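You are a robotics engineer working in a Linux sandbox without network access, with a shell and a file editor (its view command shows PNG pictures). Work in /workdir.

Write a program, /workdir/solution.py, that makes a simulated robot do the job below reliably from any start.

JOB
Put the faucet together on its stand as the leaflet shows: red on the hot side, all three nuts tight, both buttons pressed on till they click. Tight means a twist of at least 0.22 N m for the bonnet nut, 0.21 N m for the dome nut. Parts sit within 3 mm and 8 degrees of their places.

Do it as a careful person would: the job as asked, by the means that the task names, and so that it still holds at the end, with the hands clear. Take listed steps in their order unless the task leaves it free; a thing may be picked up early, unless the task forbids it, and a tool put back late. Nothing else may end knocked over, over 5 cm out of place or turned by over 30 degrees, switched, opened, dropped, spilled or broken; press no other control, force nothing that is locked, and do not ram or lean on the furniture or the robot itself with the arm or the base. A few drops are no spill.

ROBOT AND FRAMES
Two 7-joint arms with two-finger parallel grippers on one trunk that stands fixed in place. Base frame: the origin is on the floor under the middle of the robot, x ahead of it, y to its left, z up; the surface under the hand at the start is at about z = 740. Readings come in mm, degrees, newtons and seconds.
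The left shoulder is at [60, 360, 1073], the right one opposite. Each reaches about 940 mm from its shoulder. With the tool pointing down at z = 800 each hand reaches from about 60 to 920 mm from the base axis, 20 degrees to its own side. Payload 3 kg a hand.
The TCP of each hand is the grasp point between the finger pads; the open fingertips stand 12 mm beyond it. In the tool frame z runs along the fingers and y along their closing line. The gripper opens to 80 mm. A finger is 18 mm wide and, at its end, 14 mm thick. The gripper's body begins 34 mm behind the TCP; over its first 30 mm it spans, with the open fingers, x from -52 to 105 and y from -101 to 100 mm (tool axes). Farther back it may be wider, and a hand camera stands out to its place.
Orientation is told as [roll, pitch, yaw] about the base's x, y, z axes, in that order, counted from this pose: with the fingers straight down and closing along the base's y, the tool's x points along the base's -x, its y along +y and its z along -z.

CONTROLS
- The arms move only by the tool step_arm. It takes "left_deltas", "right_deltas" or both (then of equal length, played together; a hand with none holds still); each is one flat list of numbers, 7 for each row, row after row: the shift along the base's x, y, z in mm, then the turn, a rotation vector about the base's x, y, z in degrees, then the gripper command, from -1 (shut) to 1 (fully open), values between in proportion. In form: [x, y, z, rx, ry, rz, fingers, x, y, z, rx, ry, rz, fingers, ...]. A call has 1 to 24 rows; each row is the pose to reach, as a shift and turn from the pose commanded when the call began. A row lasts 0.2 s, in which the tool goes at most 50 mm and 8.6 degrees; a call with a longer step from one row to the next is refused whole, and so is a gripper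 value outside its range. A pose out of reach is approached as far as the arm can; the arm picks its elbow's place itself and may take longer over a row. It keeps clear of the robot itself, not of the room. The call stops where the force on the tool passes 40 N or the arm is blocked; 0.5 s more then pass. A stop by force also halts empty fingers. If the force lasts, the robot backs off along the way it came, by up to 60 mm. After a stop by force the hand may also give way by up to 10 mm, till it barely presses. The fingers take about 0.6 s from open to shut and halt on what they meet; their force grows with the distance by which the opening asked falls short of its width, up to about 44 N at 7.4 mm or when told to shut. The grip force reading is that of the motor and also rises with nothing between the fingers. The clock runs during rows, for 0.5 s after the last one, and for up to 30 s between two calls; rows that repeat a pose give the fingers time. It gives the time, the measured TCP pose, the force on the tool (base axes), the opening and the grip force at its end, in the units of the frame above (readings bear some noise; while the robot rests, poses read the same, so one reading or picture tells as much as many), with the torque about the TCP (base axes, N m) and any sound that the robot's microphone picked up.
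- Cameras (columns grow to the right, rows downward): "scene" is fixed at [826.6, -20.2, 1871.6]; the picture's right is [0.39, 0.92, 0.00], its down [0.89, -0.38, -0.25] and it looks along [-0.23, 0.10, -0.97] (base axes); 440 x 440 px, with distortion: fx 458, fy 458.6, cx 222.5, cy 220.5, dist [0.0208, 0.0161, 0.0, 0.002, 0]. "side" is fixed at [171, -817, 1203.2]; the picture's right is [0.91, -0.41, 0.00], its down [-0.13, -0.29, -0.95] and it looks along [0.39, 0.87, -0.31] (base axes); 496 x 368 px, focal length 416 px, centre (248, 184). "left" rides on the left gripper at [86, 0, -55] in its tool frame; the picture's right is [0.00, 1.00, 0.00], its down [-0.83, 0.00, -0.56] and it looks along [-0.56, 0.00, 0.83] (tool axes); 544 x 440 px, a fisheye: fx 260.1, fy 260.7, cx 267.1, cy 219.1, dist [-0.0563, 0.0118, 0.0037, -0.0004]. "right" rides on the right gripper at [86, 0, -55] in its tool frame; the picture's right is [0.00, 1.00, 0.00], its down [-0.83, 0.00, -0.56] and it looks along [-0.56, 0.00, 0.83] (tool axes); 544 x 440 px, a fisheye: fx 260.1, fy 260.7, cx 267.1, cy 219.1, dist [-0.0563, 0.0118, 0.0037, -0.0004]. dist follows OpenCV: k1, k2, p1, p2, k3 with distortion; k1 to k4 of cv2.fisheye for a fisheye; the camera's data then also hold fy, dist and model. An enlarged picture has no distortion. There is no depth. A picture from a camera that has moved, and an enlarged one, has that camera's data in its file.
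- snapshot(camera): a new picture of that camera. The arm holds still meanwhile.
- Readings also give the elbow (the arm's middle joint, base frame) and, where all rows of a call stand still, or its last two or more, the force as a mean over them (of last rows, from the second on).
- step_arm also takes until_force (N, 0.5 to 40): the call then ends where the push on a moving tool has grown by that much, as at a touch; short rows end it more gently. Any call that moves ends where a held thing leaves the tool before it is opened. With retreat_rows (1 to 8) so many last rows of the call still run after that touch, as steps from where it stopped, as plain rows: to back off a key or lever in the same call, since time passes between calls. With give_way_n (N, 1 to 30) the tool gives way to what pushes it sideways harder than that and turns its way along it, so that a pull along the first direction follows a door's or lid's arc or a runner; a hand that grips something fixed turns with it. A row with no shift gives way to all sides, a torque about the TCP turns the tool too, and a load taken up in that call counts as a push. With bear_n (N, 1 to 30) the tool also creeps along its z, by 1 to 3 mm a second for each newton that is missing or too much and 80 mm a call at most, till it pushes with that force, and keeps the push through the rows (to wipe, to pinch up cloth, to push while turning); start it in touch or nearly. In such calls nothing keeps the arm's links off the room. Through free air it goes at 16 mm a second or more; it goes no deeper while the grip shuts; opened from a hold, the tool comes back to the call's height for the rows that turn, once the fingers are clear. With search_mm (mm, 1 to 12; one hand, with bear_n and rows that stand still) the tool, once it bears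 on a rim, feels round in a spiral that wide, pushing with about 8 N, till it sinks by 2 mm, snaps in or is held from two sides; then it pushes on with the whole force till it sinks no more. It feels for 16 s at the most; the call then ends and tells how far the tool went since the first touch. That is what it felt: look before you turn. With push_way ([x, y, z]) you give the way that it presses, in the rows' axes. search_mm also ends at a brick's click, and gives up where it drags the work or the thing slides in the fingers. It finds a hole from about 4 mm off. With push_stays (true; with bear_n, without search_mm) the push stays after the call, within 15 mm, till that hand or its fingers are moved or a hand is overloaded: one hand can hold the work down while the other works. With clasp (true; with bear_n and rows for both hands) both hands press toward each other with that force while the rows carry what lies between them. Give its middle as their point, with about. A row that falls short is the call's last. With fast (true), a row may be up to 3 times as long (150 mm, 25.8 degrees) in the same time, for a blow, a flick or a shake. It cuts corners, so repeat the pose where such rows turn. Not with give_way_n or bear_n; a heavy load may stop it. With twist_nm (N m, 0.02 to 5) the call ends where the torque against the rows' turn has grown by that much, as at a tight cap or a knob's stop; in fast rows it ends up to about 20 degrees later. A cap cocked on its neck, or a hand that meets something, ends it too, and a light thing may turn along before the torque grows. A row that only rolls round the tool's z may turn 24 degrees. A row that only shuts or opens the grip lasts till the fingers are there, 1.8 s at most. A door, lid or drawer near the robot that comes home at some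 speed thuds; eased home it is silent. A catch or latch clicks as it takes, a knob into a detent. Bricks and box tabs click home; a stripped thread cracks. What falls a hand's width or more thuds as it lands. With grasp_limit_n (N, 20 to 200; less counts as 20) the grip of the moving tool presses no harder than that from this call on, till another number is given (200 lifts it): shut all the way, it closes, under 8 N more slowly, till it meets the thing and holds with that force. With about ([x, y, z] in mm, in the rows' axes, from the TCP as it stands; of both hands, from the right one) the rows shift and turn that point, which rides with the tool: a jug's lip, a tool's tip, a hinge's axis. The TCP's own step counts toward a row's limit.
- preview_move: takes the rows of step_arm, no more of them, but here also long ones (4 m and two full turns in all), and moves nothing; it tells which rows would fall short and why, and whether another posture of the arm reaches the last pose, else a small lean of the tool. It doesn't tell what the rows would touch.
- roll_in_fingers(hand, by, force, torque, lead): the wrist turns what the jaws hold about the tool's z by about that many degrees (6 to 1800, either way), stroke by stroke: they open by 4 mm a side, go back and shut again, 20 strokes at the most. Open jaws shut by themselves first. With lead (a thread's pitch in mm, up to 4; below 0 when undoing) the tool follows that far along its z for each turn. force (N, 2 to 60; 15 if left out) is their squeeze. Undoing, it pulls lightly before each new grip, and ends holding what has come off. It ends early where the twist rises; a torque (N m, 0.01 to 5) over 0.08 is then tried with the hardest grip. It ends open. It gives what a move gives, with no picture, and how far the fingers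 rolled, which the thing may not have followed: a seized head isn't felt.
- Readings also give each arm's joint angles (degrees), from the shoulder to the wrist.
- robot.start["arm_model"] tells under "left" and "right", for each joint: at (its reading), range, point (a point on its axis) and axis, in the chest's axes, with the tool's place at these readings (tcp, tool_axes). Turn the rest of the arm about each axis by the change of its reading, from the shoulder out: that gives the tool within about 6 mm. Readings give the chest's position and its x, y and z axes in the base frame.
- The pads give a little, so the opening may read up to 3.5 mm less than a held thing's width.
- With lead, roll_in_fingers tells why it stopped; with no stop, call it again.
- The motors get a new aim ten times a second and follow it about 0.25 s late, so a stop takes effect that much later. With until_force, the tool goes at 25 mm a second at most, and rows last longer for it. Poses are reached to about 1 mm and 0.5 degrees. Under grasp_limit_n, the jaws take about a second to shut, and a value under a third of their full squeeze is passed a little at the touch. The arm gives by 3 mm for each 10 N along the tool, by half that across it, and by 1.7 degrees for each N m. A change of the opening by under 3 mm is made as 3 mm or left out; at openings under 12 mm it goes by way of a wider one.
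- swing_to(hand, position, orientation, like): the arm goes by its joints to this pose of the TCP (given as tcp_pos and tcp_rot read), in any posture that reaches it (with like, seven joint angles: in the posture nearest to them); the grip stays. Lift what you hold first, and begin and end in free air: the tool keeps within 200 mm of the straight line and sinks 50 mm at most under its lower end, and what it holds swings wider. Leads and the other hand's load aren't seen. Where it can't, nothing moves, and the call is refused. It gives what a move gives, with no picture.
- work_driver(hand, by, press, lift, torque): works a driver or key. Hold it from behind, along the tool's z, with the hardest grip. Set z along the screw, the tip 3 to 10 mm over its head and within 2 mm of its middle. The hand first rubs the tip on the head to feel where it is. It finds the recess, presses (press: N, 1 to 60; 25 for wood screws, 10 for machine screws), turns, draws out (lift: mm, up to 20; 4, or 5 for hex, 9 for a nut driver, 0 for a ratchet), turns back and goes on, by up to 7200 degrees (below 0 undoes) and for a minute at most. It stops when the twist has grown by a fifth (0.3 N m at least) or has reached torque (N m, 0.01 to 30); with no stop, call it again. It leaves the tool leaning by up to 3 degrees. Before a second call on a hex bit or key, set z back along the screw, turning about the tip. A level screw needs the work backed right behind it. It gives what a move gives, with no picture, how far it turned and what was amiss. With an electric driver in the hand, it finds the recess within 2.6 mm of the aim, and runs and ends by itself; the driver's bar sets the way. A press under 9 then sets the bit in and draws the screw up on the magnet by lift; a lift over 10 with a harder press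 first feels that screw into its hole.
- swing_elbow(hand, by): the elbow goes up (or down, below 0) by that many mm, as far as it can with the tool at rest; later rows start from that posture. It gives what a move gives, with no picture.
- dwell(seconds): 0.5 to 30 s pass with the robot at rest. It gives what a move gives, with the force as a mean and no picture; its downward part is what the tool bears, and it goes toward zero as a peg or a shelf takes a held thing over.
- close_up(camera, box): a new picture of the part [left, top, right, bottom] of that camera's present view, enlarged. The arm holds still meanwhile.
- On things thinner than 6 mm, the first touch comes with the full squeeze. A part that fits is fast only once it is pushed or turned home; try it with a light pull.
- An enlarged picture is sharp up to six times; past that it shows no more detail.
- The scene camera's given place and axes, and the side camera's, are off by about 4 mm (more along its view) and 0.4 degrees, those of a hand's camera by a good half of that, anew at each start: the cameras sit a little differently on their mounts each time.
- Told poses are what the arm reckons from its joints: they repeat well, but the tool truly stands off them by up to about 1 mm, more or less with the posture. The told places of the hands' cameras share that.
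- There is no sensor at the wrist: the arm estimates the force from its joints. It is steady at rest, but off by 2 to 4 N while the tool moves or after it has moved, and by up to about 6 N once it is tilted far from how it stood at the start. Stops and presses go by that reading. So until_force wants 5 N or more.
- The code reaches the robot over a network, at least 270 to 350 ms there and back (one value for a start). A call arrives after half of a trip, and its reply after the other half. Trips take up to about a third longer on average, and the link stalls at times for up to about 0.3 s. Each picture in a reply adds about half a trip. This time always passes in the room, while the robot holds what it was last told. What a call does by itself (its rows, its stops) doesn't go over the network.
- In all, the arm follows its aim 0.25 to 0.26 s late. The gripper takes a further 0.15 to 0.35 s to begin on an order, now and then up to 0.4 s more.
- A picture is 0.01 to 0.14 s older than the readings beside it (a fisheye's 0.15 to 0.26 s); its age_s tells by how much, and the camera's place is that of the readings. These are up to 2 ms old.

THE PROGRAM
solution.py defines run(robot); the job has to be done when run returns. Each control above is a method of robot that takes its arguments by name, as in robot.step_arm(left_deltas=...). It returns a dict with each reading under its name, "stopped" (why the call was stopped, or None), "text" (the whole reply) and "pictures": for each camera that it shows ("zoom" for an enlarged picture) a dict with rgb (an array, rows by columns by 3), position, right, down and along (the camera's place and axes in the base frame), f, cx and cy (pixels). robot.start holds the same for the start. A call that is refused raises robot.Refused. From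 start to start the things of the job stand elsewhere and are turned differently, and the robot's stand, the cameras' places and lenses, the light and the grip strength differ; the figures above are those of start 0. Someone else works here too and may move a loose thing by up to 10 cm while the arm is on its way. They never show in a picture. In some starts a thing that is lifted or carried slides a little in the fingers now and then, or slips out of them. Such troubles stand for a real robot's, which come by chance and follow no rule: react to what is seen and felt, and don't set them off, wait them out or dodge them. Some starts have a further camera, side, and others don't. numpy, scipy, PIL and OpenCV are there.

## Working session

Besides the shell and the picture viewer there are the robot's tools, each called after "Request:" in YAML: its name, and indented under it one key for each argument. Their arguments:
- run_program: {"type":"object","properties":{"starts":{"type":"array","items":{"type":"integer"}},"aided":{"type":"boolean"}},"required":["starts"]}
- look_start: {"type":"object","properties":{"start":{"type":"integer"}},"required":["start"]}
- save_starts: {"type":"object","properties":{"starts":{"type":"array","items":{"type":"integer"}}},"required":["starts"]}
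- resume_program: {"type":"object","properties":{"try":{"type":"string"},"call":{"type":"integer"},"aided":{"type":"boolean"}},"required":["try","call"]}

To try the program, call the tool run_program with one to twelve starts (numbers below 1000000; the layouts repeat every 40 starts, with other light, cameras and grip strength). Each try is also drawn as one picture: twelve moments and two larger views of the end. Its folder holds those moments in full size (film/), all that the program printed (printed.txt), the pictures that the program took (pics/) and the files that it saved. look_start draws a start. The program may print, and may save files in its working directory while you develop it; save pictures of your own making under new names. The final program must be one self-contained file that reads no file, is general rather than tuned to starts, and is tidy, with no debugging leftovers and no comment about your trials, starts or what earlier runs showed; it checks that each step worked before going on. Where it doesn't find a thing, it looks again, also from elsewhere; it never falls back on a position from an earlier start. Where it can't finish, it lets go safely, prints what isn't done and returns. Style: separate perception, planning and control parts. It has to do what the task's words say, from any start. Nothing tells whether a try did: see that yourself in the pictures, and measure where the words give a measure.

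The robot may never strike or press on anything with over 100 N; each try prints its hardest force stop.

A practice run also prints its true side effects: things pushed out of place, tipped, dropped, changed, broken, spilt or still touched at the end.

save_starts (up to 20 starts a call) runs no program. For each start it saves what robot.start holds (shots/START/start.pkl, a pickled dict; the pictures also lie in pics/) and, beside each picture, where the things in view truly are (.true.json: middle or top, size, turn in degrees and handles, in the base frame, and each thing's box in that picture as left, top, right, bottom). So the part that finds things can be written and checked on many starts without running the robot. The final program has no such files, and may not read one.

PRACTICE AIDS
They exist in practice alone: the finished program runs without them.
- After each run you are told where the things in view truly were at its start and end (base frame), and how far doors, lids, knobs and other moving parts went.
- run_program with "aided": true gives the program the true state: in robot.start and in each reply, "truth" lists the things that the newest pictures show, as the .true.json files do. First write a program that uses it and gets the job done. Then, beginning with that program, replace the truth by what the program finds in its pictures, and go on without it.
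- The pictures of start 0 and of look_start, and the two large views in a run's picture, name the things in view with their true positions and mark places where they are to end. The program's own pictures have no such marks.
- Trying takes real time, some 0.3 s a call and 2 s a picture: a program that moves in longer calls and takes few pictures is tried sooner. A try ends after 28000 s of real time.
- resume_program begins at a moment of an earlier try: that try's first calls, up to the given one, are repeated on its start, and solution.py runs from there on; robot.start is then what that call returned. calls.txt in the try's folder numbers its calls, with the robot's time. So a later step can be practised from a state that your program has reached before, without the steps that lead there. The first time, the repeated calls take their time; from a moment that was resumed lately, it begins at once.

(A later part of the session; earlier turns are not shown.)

```bash
cd /workdir/dev; wc p*.py; cat p4_planning.py
```

```text
   183    879   6706 p1_geometry.py
   249   1593  12442 p2_shapes.py
   665   4130  34259 p3_perception.py
   567   3957  30653 p4_planning.py
   255   1233  11352 p5_control.py
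   516   2789  25306 p6_job.py
    11     75    754 pics.py
  2446  14656 121472 total
# ======================================================================== planning

TRAVEL_Z = 898.0        # the hand and its load pass over everything on the table at this height
MOST_STRETCH, EASY_STRETCH = 715.0, 660.0       # from the shoulder to the wrist
LEAST_STRETCH, CRAMPED_STRETCH = 220.0, 330.0
MOST_TWIST, EASY_TWIST = 152.0, 110.0           # of the last joint, from the middle of its range
LEAST_FLEX, EASY_FLEX = 22.0, 40.0              # between the forearm and the tool
LIGHT_PUSH, FIRM_PUSH = 10.0, 34.0
HOME = 2.3              # a part that is no farther than this from its place is home
QUARTER_TURN = 20.0     # the cost of leaving a part a quarter turn from upright
MAKESHIFT = 70.0        # the cost of letting go of a part so that it may tip over

# Where each part is gripped: the height of the TCP over the part's foot, and the part's width there.
GRIPS = {GASKET: (11.5, 55), PLATE: (14, 55), SEAT: (17, 20), BONNET: (18, 35), DOME: (14.5, 28), SLEEVE: (31, 45),
         HANDLE: (18, 40), ROD: (110, 14.6), SPOUT: (42, 30),
         **{shape: (48, 8) for shape in CARTRIDGES.values()}, **{shape: (14, 22) for shape in BUTTONS.values()}}


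class Reach:
    """What an arm can reach with its elbow up."""
    UPPER_ARM, FOREARM, WRIST_LINK, HAND = 327.0, 393.0, 88.0, 207.0

    def __init__(self, start, side):
        model = start['arm_model'][side]
        self.shoulder = np.array(start['chest position']) + np.array(model['point'][0]) @ start['chest axes']
        self.middle_twist = np.mean(model['range'][6]) * np.sign(np.dot(model['axis'][6], model['tool_axes'][2]) * -1)

    def bend(self, pose, swivel=0.0):
        """With the elbow swung so far aside: the wrist, the forearm's direction and that on to the tool's axis."""
        fingers = pose[:3, 2]
        wrist = flange = pose[:3, 3] - self.HAND * fingers
        for _ in range(3):
            stretch, way = np.linalg.norm(wrist - self.shoulder), unit(wrist - self.shoulder)
            cosine = (self.FOREARM ** 2 + stretch ** 2 - self.UPPER_ARM ** 2) / (2 * self.FOREARM * stretch)
            dip, aside = np.arccos(min(cosine, 1.0)) - np.radians(12), np.radians(swivel)
            down = unit(way * way[2] - Z)
            forearm = way * np.cos(dip) + (down * np.cos(aside) + np.cross(way, down) * np.sin(aside)) * np.sin(dip)
            link = unit(forearm - (forearm @ fingers) * fingers)
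            wrist = flange - self.WRIST_LINK * link
        return wrist, forearm, link

    def posture(self, pose):
        """The stretch, the twist and the flex with which the arm holds the tool in a pose."""
        wrist, forearm, link = self.bend(pose)
        twist = np.degrees(np.arctan2(np.cross(link, pose[:3, 0]) @ pose[:3, 2], -link @ pose[:3, 0]))
        flex = np.degrees(np.arccos(forearm @ pose[:3, 2])) * (link[:2] @ (wrist - self.shoulder)[:2] > 0)
        return np.linalg.norm(wrist - self.shoulder), wrap(twist - self.middle_twist), flex

    def limbs(self, pose):
        """The room that the wrist and the forearm may take, wherever the arm puts its elbow."""
        solids = []
        for swivel in (-32, 0, 32):
            wrist, forearm, link = self.bend(pose, swivel)
            hinge = np.cross(link, pose[:3, 2])
            solids += [Cylinder(wrist - 45 * hinge, wrist + 40 * hinge, 50),
                       Cylinder(wrist + 40 * hinge, wrist + 130 * hinge, 56),
                       Cylinder(wrist, wrist - 300 * forearm, 52),
                       Cylinder(wrist + 80 * hinge, wrist + 40 * hinge - 170 * forearm, 45),
                       Cylinder(wrist, wrist + (self.WRIST_LINK + 45) * link, 52)]
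        return solids

    def cost(self, pose, room=0.0):
        """How awkward a pose is; infinite if it is out of reach or leaves less room than asked to twist."""
        stretch, twist, flex = self.posture(pose)
        twist = abs(twist) + room
        if not LEAST_STRETCH < stretch < MOST_STRETCH or twist > MOST_TWIST or flex < LEAST_FLEX:
            return np.inf
        return (stretch / 600 + 3 * ramp(stretch, EASY_STRETCH, MOST_STRETCH)
                + 2 * ramp(stretch, CRAMPED_STRETCH, LEAST_STRETCH) + 2 * ramp(flex, EASY_FLEX, LEAST_FLEX)
                + twist / 200 + 2 * ramp(twist, EASY_TWIST, MOST_TWIST))

    def route(self, start, goal, step=45.0):
        """Poses along the straight line to a goal that turn the way round which the last joint allows."""
        first, last = start[:3, :3], goal[:3, :3]
        swing = rotvec_of(turn_between(first[:, 2], last[:, 2]))
        roll = rotvec_of(last @ (turn(swing) @ first).T) @ -last[:, 2]
        unrolled = self.posture(frame(goal[:3, 3], turn(swing) @ first))[1]
        drift = wrap(unrolled - self.posture(start)[1])
        wanted = self.posture(goal)[1] - self.posture(start)[1] - drift
        roll += 360 * round((wanted - roll) / 360) * (abs(roll) > 25)
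        shift = goal[:3, 3] - start[:3, 3]
        count = int(np.ceil(max(1, np.linalg.norm(shift) / step, np.hypot(np.linalg.norm(swing), roll) / 8)))
        return [frame(start[:3, 3] + share * shift, turn(share * swing) @ first @ turn(-Z * share * roll))
                for share in np.arange(1, count + 1) / count]


@dataclass(eq=False)
class Grasp:
    pose: np.ndarray        # of the tool, in the part's frame
    width: float
    cost: float = 0.0
    play: float = 12.0      # how much wider than the part the fingers open

    @property
    def opening(self):
        return self.width + self.play


def tool_pose(position, yaw=0.0, lean=0.0):
    """The tool pointing down, then leaning about its closing line (above 0: the camera rises)."""
    return frame(position, turn(Z * yaw) @ turn(Y * lean) @ TOOL_DOWN)


def plain_grasps(shape, spacing=15.0):
    """The grasps with which a part can be put in its place."""
    height, width = GRIPS[shape]
    if shape in (GASKET, PLATE):        # at the middle: held to one side, they wedge on the post
        return [Grasp(tool_pose((3.5, 0, height), yaw), width) for yaw in (90, -90)]
    if shape is SPOUT:                  # leaning away from the hand that holds the tube
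        return [Grasp(tool_pose(Z * height, 180, -10), width)]
    return [Grasp(tool_pose(Z * height, yaw), width) for yaw in np.arange(0, 360, spacing)]


def tube_grasp(spout, index=3, share=0.63, way=1, roll=0):
    """From above on a lying spout's tube; with way 1 the camera is on the outlet's side."""
    up, tube = Y * np.sign(spout.pose[2, 1]), SPOUT.solids[index]
    axes = np.stack([way * tube.axis, np.cross(-up, way * tube.axis), -up], 1)
    middle = frame(tube.start + share * (tube.end - tube.start), axes @ turn(X * roll))
    return Grasp(middle @ frame(Z * -4), 2 * tube.radius, abs(roll) / 10 + (index == 4))


def righting_grasps(shape):
    """From above on a part that has fallen over, with the closing line across its axis."""
    part = shape.part
    width = GRIPS[part][1]
    if shape.round:
        middle = frame(Z * min(part.height / 2, part.height - 8.5), turn(X * 180))
        return [Grasp(middle @ tool_pose(Z * 6, yaw), width) for yaw in range(0, 360, 15)]
    spots = [(part.height / 2, width, 6)]       # along the axis, the width there, the TCP's height over the axis
    if part in CARTRIDGES.values():
        spots = [(11, 20, 6), (40, 8, 6)]
    if part is ROD:
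        spots = [(107, width, 7), (80, 5.2, 10), (50, 5.2, 10), (20, 5.2, 10)]
    return [Grasp(frame(Z * z, turn(X * -90)) @ tool_pose(Z * over, yaw), width)
            for z, width, over in spots for yaw in (90, -90)]


def upright_grasps(thing):
    """All grasps from straight above with which a part can be taken from where it lies."""
    if thing.shape is SPOUT:
        up = np.sign(thing.pose[2, 1])
        return [tube_grasp(thing, *spot, way, roll) for spot in ((2, 0.45), (2, 0.8), (3, 0.5), (4, 0.5))
                for way in (1, -1) for roll in (0, 15, -15)] + \
               [Grasp(frame((0, 4 * up, 24.5), np.stack([way * up * X, way * Z, -up * Y], 1)), 49, 1.0) for way in (1, -1)]
    if thing.shape in (GASKET, PLATE):      # across the strip, or over one end with a finger in the big hole
        height, width = GRIPS[thing.shape]
        return [Grasp(tool_pose((3.5, y, height), yaw), width, abs(y) / 40)
                for y in (-60, -48, -24, 0, 24, 48, 60) for yaw in (90, -90)] + \
               [Grasp(tool_pose((0, y, height + 1), yaw), 20.5, 3.0, 8.5) for y in (72.5, -72.5) for yaw in (0, 180)]
    return righting_grasps(thing.shape) if thing.shape.tumbled_from else plain_grasps(thing.shape, 7.5)


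def leaned(grasp, lean, corner):
    """The grasp, leaning about its closing line, and holding so many mm toward the pads' lower corners."""
    pad = frame((np.sign(lean) * corner, 0, max(6, 5 + abs(lean) / 12 + corner / 4)))
    return replace(grasp, pose=grasp.pose @ frame(Z * 6, turn(Y * lean)) @ inverse(pad),
                   cost=grasp.cost + abs(lean) / 10 + 2 * (corner > 2))


def off_the_floor(thing, grasp):
    """The grasp, drawn back as far as the hand needs to stay off what a part lies on; none if that is too far."""
    floor = thing.skin[:, 2].min() + 1.5
    if thing.shape.leans or thing.shape is ROD or floor < TABLE_Z + 5:
        floor = TABLE_Z
    rise = max(0.0, floor + 1 - lowest_point(thing.pose @ grasp.pose, grasp.opening))
    if rise < (3.5 if thing.shape.part.round else 6):
        return replace(grasp, pose=shifted(grasp.pose, thing.pose[2, :3] * rise))
    return None


def carrying_grasps(thing):
    """All grasps with which a part can be taken from where it lies, leaning ones too."""
    leans = [(0, 0)] + [(way * angle, 2 * (angle > 30)) for angle in range(12, 53, 4) for way in (1, -1)]
    leans += [(way * angle, 5) for angle in (32, 36, 40) for way in (1, -1) if thing.shape.height > 15]
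    grasps = [off_the_floor(thing, leaned(grasp, *lean)) for grasp in upright_grasps(thing) for lean in leans]
    return [grasp for grasp in grasps if grasp]


def fetching_grasps(thing):
    """The grasps with which a part can be taken on its way to the faucet."""
    if thing.shape is ROD:
        return carrying_grasps(thing)
    if thing.shape.part is ROD:     # leaning back over its knob
        return [grasp for grasp in carrying_grasps(thing) if grasp.pose[2, 2] < -0.6 and grasp.width > 10]
    if thing.shape.tumbled_from:
        return []
    return [tube_grasp(thing)] if thing.shape is SPOUT else plain_grasps(thing.shape)


def shifting_grasps(thing):
    """The grasps with which a part can be set down elsewhere; those that right a fallen one cost least."""
    if thing.shape is ROD:
        return []
    if not thing.shape.tumbled_from:
        return carrying_grasps(thing)
    return [replace(grasp, cost=grasp.cost + cheapest(ways_to_rest(thing.shape, grasp))[0])
            for grasp in carrying_grasps(thing)]


def next_grasps(shape, rest):
    """If a part is let go on its side in a pose over the origin: how it then lies, and the grasps that right it."""
    for thing in at_rest(Thing(shape, shifted(rest, Z * TABLE_Z))):
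        if thing.shape in ON_ITS_SIDE.values():
            grasps = [grasp for grasp in fetching_grasps(thing) or shifting_grasps(thing) if grasp.cost < QUARTER_TURN]
            return Thing(thing.shape, shifted(thing.pose, -Z * TABLE_Z)), grasps
    return None, []


class Obstacles:
    """The things around a place, as points, also lowered: what comes from above has to pass them."""
    DROPS = (0, 12, 25, 50, 80, 120)

    def __init__(self, things, place, span=260):
        self.things, self.points, self.owners = things, np.zeros((0, 3)), np.zeros(0, int)
        for index, thing in enumerate(things):
            skin = thing.skin[np.linalg.norm(thing.skin[:, :2] - place[:2], axis=1) < span]
            if len(skin):
                points = np.vstack([skin - Z * drop for drop in self.DROPS])
                points = points[points[:, 2] > TABLE_Z]
                points = points[np.unique(np.rint(points / 3) @ [1, 1e3, 1e6], return_index=True)[1]]
                self.points = np.vstack([self.points, points])
                self.owners = np.append(self.owners, np.full(len(points), index))

    def clearance(self, body, above=-np.inf):
        """How near a body comes to the points above a height (30 at most), and to which thing."""
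        local = carry(inverse(body.pose), self.points)
        best, owner = 30.0, None
        for solid in body.shape.solids:
            low, high = solid.bounds
            near = np.all((local > low - best) & (local < high + best), 1) & (self.points[:, 2] > above)
            if near.any():
                distances = solid.distance(local[near])
                if distances.min() < best:
                    best, owner = distances.min(), self.things[self.owners[near][distances.argmin()]]
        return best, owner

    @cached_property
    def tall(self):
        points = np.vstack([thing.skin for thing in self.things] + [np.zeros((0, 3))])
        return points[points[:, 2] > TABLE_Z + 25]

    def meet(self, solids):
        """Whether the table or something tall, near or far, touches one of the solids."""
        for solid in solids:
            low, high = solid.bounds
            near = self.tall[np.all((self.tall > low - 2) & (self.tall < high + 2), 1)]
            if low[2] < TABLE_Z + 15 or np.any(solid.distance(near) < 2):
                return True
        return False

    def hide(self, tool, point):
        """Whether something stands between the hand's camera and a point."""
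        ray = point + np.linspace(0.1, 1, 25)[:, None] * (carry(tool, (86, 0, -55)) - point)
        return any(thing.distance(ray).min() < 0 for thing in self.things)


def crowding(clearance):
    return np.inf if clearance < 1.5 else 4 * ramp(-clearance, -12, -1.5) ** 2


def corners_of(solids):
    return np.vstack([np.stack(np.meshgrid(*np.transpose(solid.bounds)), -1).reshape(-1, 3) for solid in solids])


FINGER_CORNERS, PALM_CORNERS = corners_of(gripper(0).solids[:3]), corners_of(PALM[:-1])


def lowest_point(pose, opening):
    """The height of the fingertips, or of the hand's body with 4 mm to spare."""
    fingers = np.vstack([(FINGER_CORNERS + Y * opening / 2) * (1, way, 1) for way in (1, -1)])
    return pose[2, 3] + min((fingers @ pose[2, :3]).min(), (PALM_CORNERS @ pose[2, :3]).min() - 4)


def rate_grasps(reach, thing, grasps, obstacles, enough=6):
    """The best of the grasps that are free and in reach, with their whole costs; also the things in the way."""
    costs = [grasp.cost + max(reach.cost(thing.pose @ grasp.pose),
                              reach.cost(at_height(thing.pose @ grasp.pose, TRAVEL_Z + 30))) for grasp in grasps]
< truncated lines 287-305 >
... obstacles, room=0.0):
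    """How awkward it is to come down to a pose, and to twist by room degrees either way there."""
    cost = max(reach.cost(tool, room), reach.cost(shifted(tool, Z * 100), room))
    if cost == np.inf or lowest_point(tool, opening) < TABLE_Z - 1 or obstacles.meet(reach.limbs(tool)):
        return np.inf
    hands = [Thing(gripper(opening), shifted(tool, Z) @ frame(rotation=turn(Z * twist))) for twist in {-room, 0, room}]
    return cost + crowding(min(obstacles.clearance(hand)[0] for hand in hands) + 1.5)


def ways_to_rest(shape, grasp):
    """(cost, pose) in which a part can be let go over the table's origin with the hand clear of it, the best first.

    A part may be let go a little high or tilted. Failing all else, it is let go with the tool upright.
    """
    part, closing = shape.part, grasp.pose[:3, 1]
    rests = [(0, rest[:3, :3]) for rest in part.rests if part is not ROD]
    if part.round:
        rests += [(QUARTER_TURN, turn(X * 90) @ turn(Z * (way - heading(closing)))) for way in (0, 180)]
    if part in EITHER_WAY_UP or part in UPSIDE_DOWN:
        rests.append((2 * QUARTER_TURN * (part in UPSIDE_DOWN), turn(X * 180)))
    tilts = [(abs(tilt) / 3, turn(closing * tilt)) for tilt in ((0, 5, -5, 10, -10, 14, -14) if part.round else (0,))]
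    choices = [(cost + more, rest @ tilt) for cost, rest in rests for more, tilt in tilts]
    ways = []
    for cost, rotation in [*choices, (MAKESHIFT, TOOL_DOWN @ grasp.pose[:3, :3].T)]:
        if rotation[2] @ grasp.pose[:3, 2] < -0.4:
            pose = centred(shape, frame(-Z * (part.skin @ rotation[2]).min(), rotation))
            rise = max(0.0, -lowest_point(pose @ grasp.pose, grasp.opening))
            if rise < 6:
                ways.append((cost + rise / 2, shifted(pose, Z * rise)))
    return sorted(ways, key=lambda way: way[0])


def travel_height(tool, load=None):
    """The height of the TCP at which the hand, turned like this, and its load pass over everything."""
    lowest = lowest_point(tool, 40)
    if load is not None:
        lowest = min(lowest, carry(tool, load.skin)[:, 2].min())
    return TRAVEL_Z + tool[2, 3] - lowest


@dataclass(eq=False)
class Step:
    """A step of the leaflet. Heights are over the deck."""
    title: str
    shape: Shape
    place: tuple            # of the part's foot, in the stand's frame
    entry: float            # from this height down, its foot may touch the stand
    caught: float           # below this height, it has found its way in
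    release: float          # the hand takes it down to this height, or as far as it goes
    top: float              # the height of the face that is pressed once it is home
    straddle: float = 0.0   # the opening of the fingers that press it
    force: float = LIGHT_PUSH
    screwed: bool = False
    clicks: bool = False

    @property
    def part(self):
        return Thing(self.shape, frame(self.place))

    @property
    def leeway(self):
        """How far above its place the part may be felt and yet be driven home; a seat would only wedge."""
        return HOME if self.shape is SEAT else self.caught - self.place[2] + 1


def both_sides(title, shapes, foot, *numbers, **more):
    return [Step(f'{title} on the {side} side', shape, (0, y, foot), *numbers, **more)
            for side, y, shape in zip(('hot', 'cold'), (VALVE_Y, -VALVE_Y), shapes)]


STEPS = [
    Step('the gasket', GASKET, (0, 0, 0), 75, 72, 28.7, 3, 21, FIRM_PUSH),
    Step('the deck plate', PLATE, (0, 0, 3), 75, 28.8, 27, 13, 21),
    *both_sides('the valve seat', [SEAT] * 2, 4, 30, 27.3, 25, VALVE_TOP),
    *both_sides('the cartridge', CARTRIDGES.values(), 14, 30, 28.5, 12, 73, force=FIRM_PUSH),
    *both_sides('the bonnet nut', [BONNET] * 2, 21.5, 73, 29, 24, 37.5, 14, screwed=True),
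    Step('the spout', SPOUT, (0, 0, 13.5), 75, 16.5, 11.5, 63, 20),
    Step('the dome nut', DOME, (0, 0, 63), 75, 74, 70, 81, screwed=True),
    *both_sides('the trim sleeve', [SLEEVE] * 2, 13, 73, 17, 11, 43, 14),
    *both_sides('the handle', [HANDLE] * 2, 43, 73, 47, 41, 67, 14),
    *both_sides('the button', BUTTONS.values(), 68, 73, 72, 66.5, 79, force=FIRM_PUSH, clicks=True),
    Step('the lift rod', ROD, (ROD_X, 0, -12), 32, -8, -14, 104),
]


@dataclass(eq=False)
class Errand:
    """A hand takes a part with a grasp."""
    cost: float
    side: str
    thing: Thing
    grasp: Grasp


def cheapest(options):
    """Of (cost, ...) entries the one that costs least; an infinite cost if there is none."""
    return min(options, key=lambda option: option[0], default=(np.inf, None))


def opposite(side):
    return 'right' if side == 'left' else 'left'


class Planner:
    """Chooses hands, grasps and poses from what is known of the scene."""

    def __init__(self, scene, reaches):
        self.scene, self.reaches = scene, reaches
        self.failures = []      # the tool's poses in which grasps have gone wrong

    def obstacles(self, side, place, without=None, more=()):
        return Obstacles([*self.scene.things(side, without), *more], place)

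    def grasps(self, side, thing, grasps, more=()):
        for tool in self.failures:
            grasps = [replace(grasp, cost=grasp.cost + 5 * alike(thing.pose @ grasp.pose, tool, 15, 25))
                      for grasp in grasps]
        return rate_grasps(self.reaches[side], thing, grasps, self.obstacles(side, thing.position, thing, more))

    def goal(self, side, step, grasp, thing=None):
        """(cost, pose) in which a hand best brings a part to its place."""
        stand = self.scene.stand[side]
        goals = [stand @ frame((*step.place[:2], max(step.release, step.place[2]) + 2))]
        if step.shape.round:
            own = heading(-grasp.pose[:3, 0])
            goals = [goals[0] @ frame(rotation=turn(Z * (yaw - own))) for yaw in range(0, 360, 30)]
        obstacles = Obstacles(self.scene.things(side, thing, STEPS.index(step)), goals[0][:3, 3])
        return cheapest([(tool_cost(self.reaches[side], goal @ grasp.pose, grasp.width + 7, obstacles, 45 * step.screwed)
                          + 2 * obstacles.hide(goal @ grasp.pose, goal[:3, 3] + Z * step.shape.height), goal)
                         for goal in goals])

    def meeting(self, side, grasp):
        """(cost, pose) in which a hand that holds the spout's tube best offers the hub to the other hand."""
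        outward, up = (1 if side == 'left' else -1), -np.sign(grasp.pose[1, 2])
        axes = np.stack([up * outward * X, up * unit((0, outward, 1)), unit((0, -outward, 1))], 1)
        poses = [frame((x, 0, 1010), turn(Z * yaw) @ axes) @ frame((40, 0, -40))
                 for x in (500, 560) for yaw in range(-30, 31, 15)]
        taking = plain_grasps(SPOUT)[0].pose
        return cheapest([(self.reaches[side].cost(pose @ grasp.pose) + self.reaches[opposite(side)].cost(pose @ taking),
                          pose) for pose in poses])

    def fetching(self, step):
        """The best errand that gets a step's part to its place, if there is one."""
        errands = []
        for thing in self.scene.lying(step.shape):
            for side in self.reaches:
                grasps = self.grasps(side, thing, fetching_grasps(thing))[0]
                for grasp in grasps[:1] if step.shape.round and step.shape is not ROD else grasps:
                    if thing.shape is SPOUT:
                        rest = self.meeting(side, grasp)[0] + self.goal(opposite(side), step, plain_grasps(SPOUT)[0], thing)[0]
                    else:
                        rest = self.goal(side, step, grasp, thing)[0]
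                    errands.append(Errand(grasp.cost + rest, side, thing, grasp))
        return min((errand for errand in errands if errand.cost < np.inf), key=lambda errand: errand.cost, default=None)

    def faucet(self, side, steps):
        """The parts that some steps put on the stand."""
        return [Thing(step.shape, self.scene.stand[side] @ step.part.pose) for step in steps]

    def free_spots(self, side, thing):
        """Places in front of the robot with room for a part and a hand, the best first."""
        others = [*self.scene.things(side, thing), *self.faucet(side, STEPS)]
        taken = cKDTree(np.vstack([other.skin[:, :2] for other in others]))
        spots = np.stack(np.meshgrid(np.arange(410, 680, 20), np.arange(-420, 421, 20), [TABLE_Z]), -1).reshape(-1, 3)
        room = taken.query(spots[:, :2])[0] - np.linalg.norm((thing.shape.skin - thing.shape.middle)[:, :2], axis=1).max()
        costs = np.abs(spots[:, 1]) / 200 + np.abs(spots[:, 0] - 450) / 200 - np.minimum(room, 70) / 25
        useful = (room > 15) & (np.linalg.norm(spots - thing.middle, axis=1) > 60)
        chosen = []
        for spot in spots[useful][np.argsort(costs[useful])]:
            if all(np.linalg.norm(spot - other) > 45 for other in chosen):
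                chosen.append(spot)
        return chosen[:20]

    def resting_place(self, side, thing, grasp):
        """(cost, pose) in which a hand best lets go of a part on the table, or of the rod in its holder."""
        holders = [other.pose for other in self.scene.furniture if other.shape is HOLDER]
        if thing.shape is ROD and holders:
            poses = [holders[0] @ frame(ROD_SOCKET, turn(Z * yaw)) for yaw in range(0, 360, 30)]
            return cheapest([(self.reaches[side].cost(pose @ grasp.pose), pose) for pose in poses])
        spots = self.free_spots(side, thing)
        yaws = range(-60, 61, 30) if thing.shape is SPOUT else range(0, 360, 30)
        for price, rest in ways_to_rest(thing.shape, grasp):
            fallen, sequels = next_grasps(thing.shape, rest)
            for spot in spots:
                obstacles = self.obstacles(side, spot, thing)
                options = []
                for place in [frame(spot, turn(Z * yaw)) for yaw in yaws]:
                    cost = price + tool_cost(self.reaches[side], place @ rest @ grasp.pose, grasp.opening, obstacles)
                    if sequels and cost < np.inf:
                        then = Thing(fallen.shape, place @ fallen.pose)
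                        cost += min([sequel.cost / 2 for reach in self.reaches.values()
                                     for sequel in rate_grasps(reach, then, sequels, obstacles, 1)[0]], default=np.inf)
                    options.append((cost, place @ rest))
                if cheapest(options)[0] < np.inf:
                    return cheapest(options)
        return np.inf, None

    def shifting(self, things, depth=2):
        """The best errand that moves one of the things to a free spot, or else one of those in their way."""
        errands, blockers = [], []
        for thing in things:
            for side in self.reaches:
                grasps, in_the_way = self.grasps(side, thing, shifting_grasps(thing))
                blockers += in_the_way
                for grasp in grasps:
                    cost = self.resting_place(side, thing, grasp)[0]
                    if cost < MAKESHIFT:
                        errands.append(Errand(grasp.cost + cost, side, thing, grasp))
                        break
        blockers = [thing for thing in self.scene.loose if thing in blockers and thing.shape not in (ROD, GASKET)]
        if not errands and blockers and depth:
            return self.shifting(blockers, depth - 1)
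        return min(errands, key=lambda errand: errand.cost, default=None)

    def shut_in(self):
        """The loose parts that no hand could fetch when their turn comes, with the faucet as it will then be."""
        order, things = [step.shape for step in STEPS], []
        for thing in self.scene.loose:
            index = order.index(thing.shape.part)
            later = [other for other in self.scene.loose
                     if other is not thing and order.index(other.shape.part) >= index]
            for side, reach in self.reaches.items():
                then = [Thing(STAND, self.scene.stand[side]), *self.faucet(side, STEPS[:index]), *self.scene.furniture]
                if rate_grasps(reach, thing, fetching_grasps(thing), Obstacles(then + later, thing.position), 1)[0]:
                    break
            else:
                things.append(thing)
        return things

    def way_out(self, side, thing):
        """The least level shift that takes a lying part out from under the deck's edge."""
        stand = self.scene.stand[side]
        skin, (low, high) = carry(inverse(stand), thing.skin), STAND.solids[0].bounds
        skin = skin[skin[:, 2] < low[2]]
        shifts = [length * way for length in range(0, 60, 3) for way in (X, -X, Y, -Y)]
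        return next((stand[:3, :3] @ shift for shift in shifts
                     if not np.all((skin + shift > low - 2.5)[:, :2] & (skin + shift < high + 2.5)[:, :2], 1).any()), 0 * X)

    def at_the_post(self, tools, opening):
        """(cost, side, pose): the best hand and the best of some poses, given in the stand's frame."""
        options = []
        for side, reach in self.reaches.items():
            stand = self.scene.stand[side]
            obstacles = Obstacles(self.scene.furniture + self.scene.loose, stand[:3, 3])
            options += [(tool_cost(reach, stand @ tool, opening, obstacles) + index / 100, side, stand @ tool)
                        for index, tool in enumerate(tools)]
        return cheapest(options)

    def holding(self, step, foot):
        """(cost, side, pose) in which a hand best holds a round part in its place, with its foot at a height."""
        grasp = plain_grasps(step.shape)[0]
        goals = {side: self.goal(side, step, grasp) for side in self.reaches}
        return cheapest([(cost, side, at_height(goal, self.scene.stand[side][2, 3] + foot) @ grasp.pose)
                         for side, (cost, goal) in goals.items()])

    def pressing(self, step, nudge=0.0):
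        """(cost, side, pose) in which a hand's fingertips best press on a part that is home.

        A strip is pressed so far from its middle line: that frees one that has rolled and jammed.
        """
        if step.shape in (GASKET, PLATE):       # leaning, so that the hand's body clears the post
            return self.at_the_post([tool_pose((nudge, 0, step.top), yaw, 45) @ frame((9, 0, -FINGERTIP))
                                     for yaw in (180, 165, 195, 0, 15, -15)], step.straddle)
        options = []
        for side, reach in self.reaches.items():
            spot = self.scene.stand[side] @ frame((*step.place[:2], step.top))
            obstacles = Obstacles([thing for thing in self.scene.things(side)
                                   if thing.shape is STAND and step.place[1] or apart(thing.pose, spot) > 10], spot[:3, 3])
            tools = [spot @ tool_pose(Z * FINGERTIP, yaw) for yaw in range(0, 360, 30)]
            options += [(tool_cost(reach, tool, step.straddle, obstacles) + index / 100, side, tool)
                        for index, tool in enumerate(tools)]
        return cheapest(options)
```

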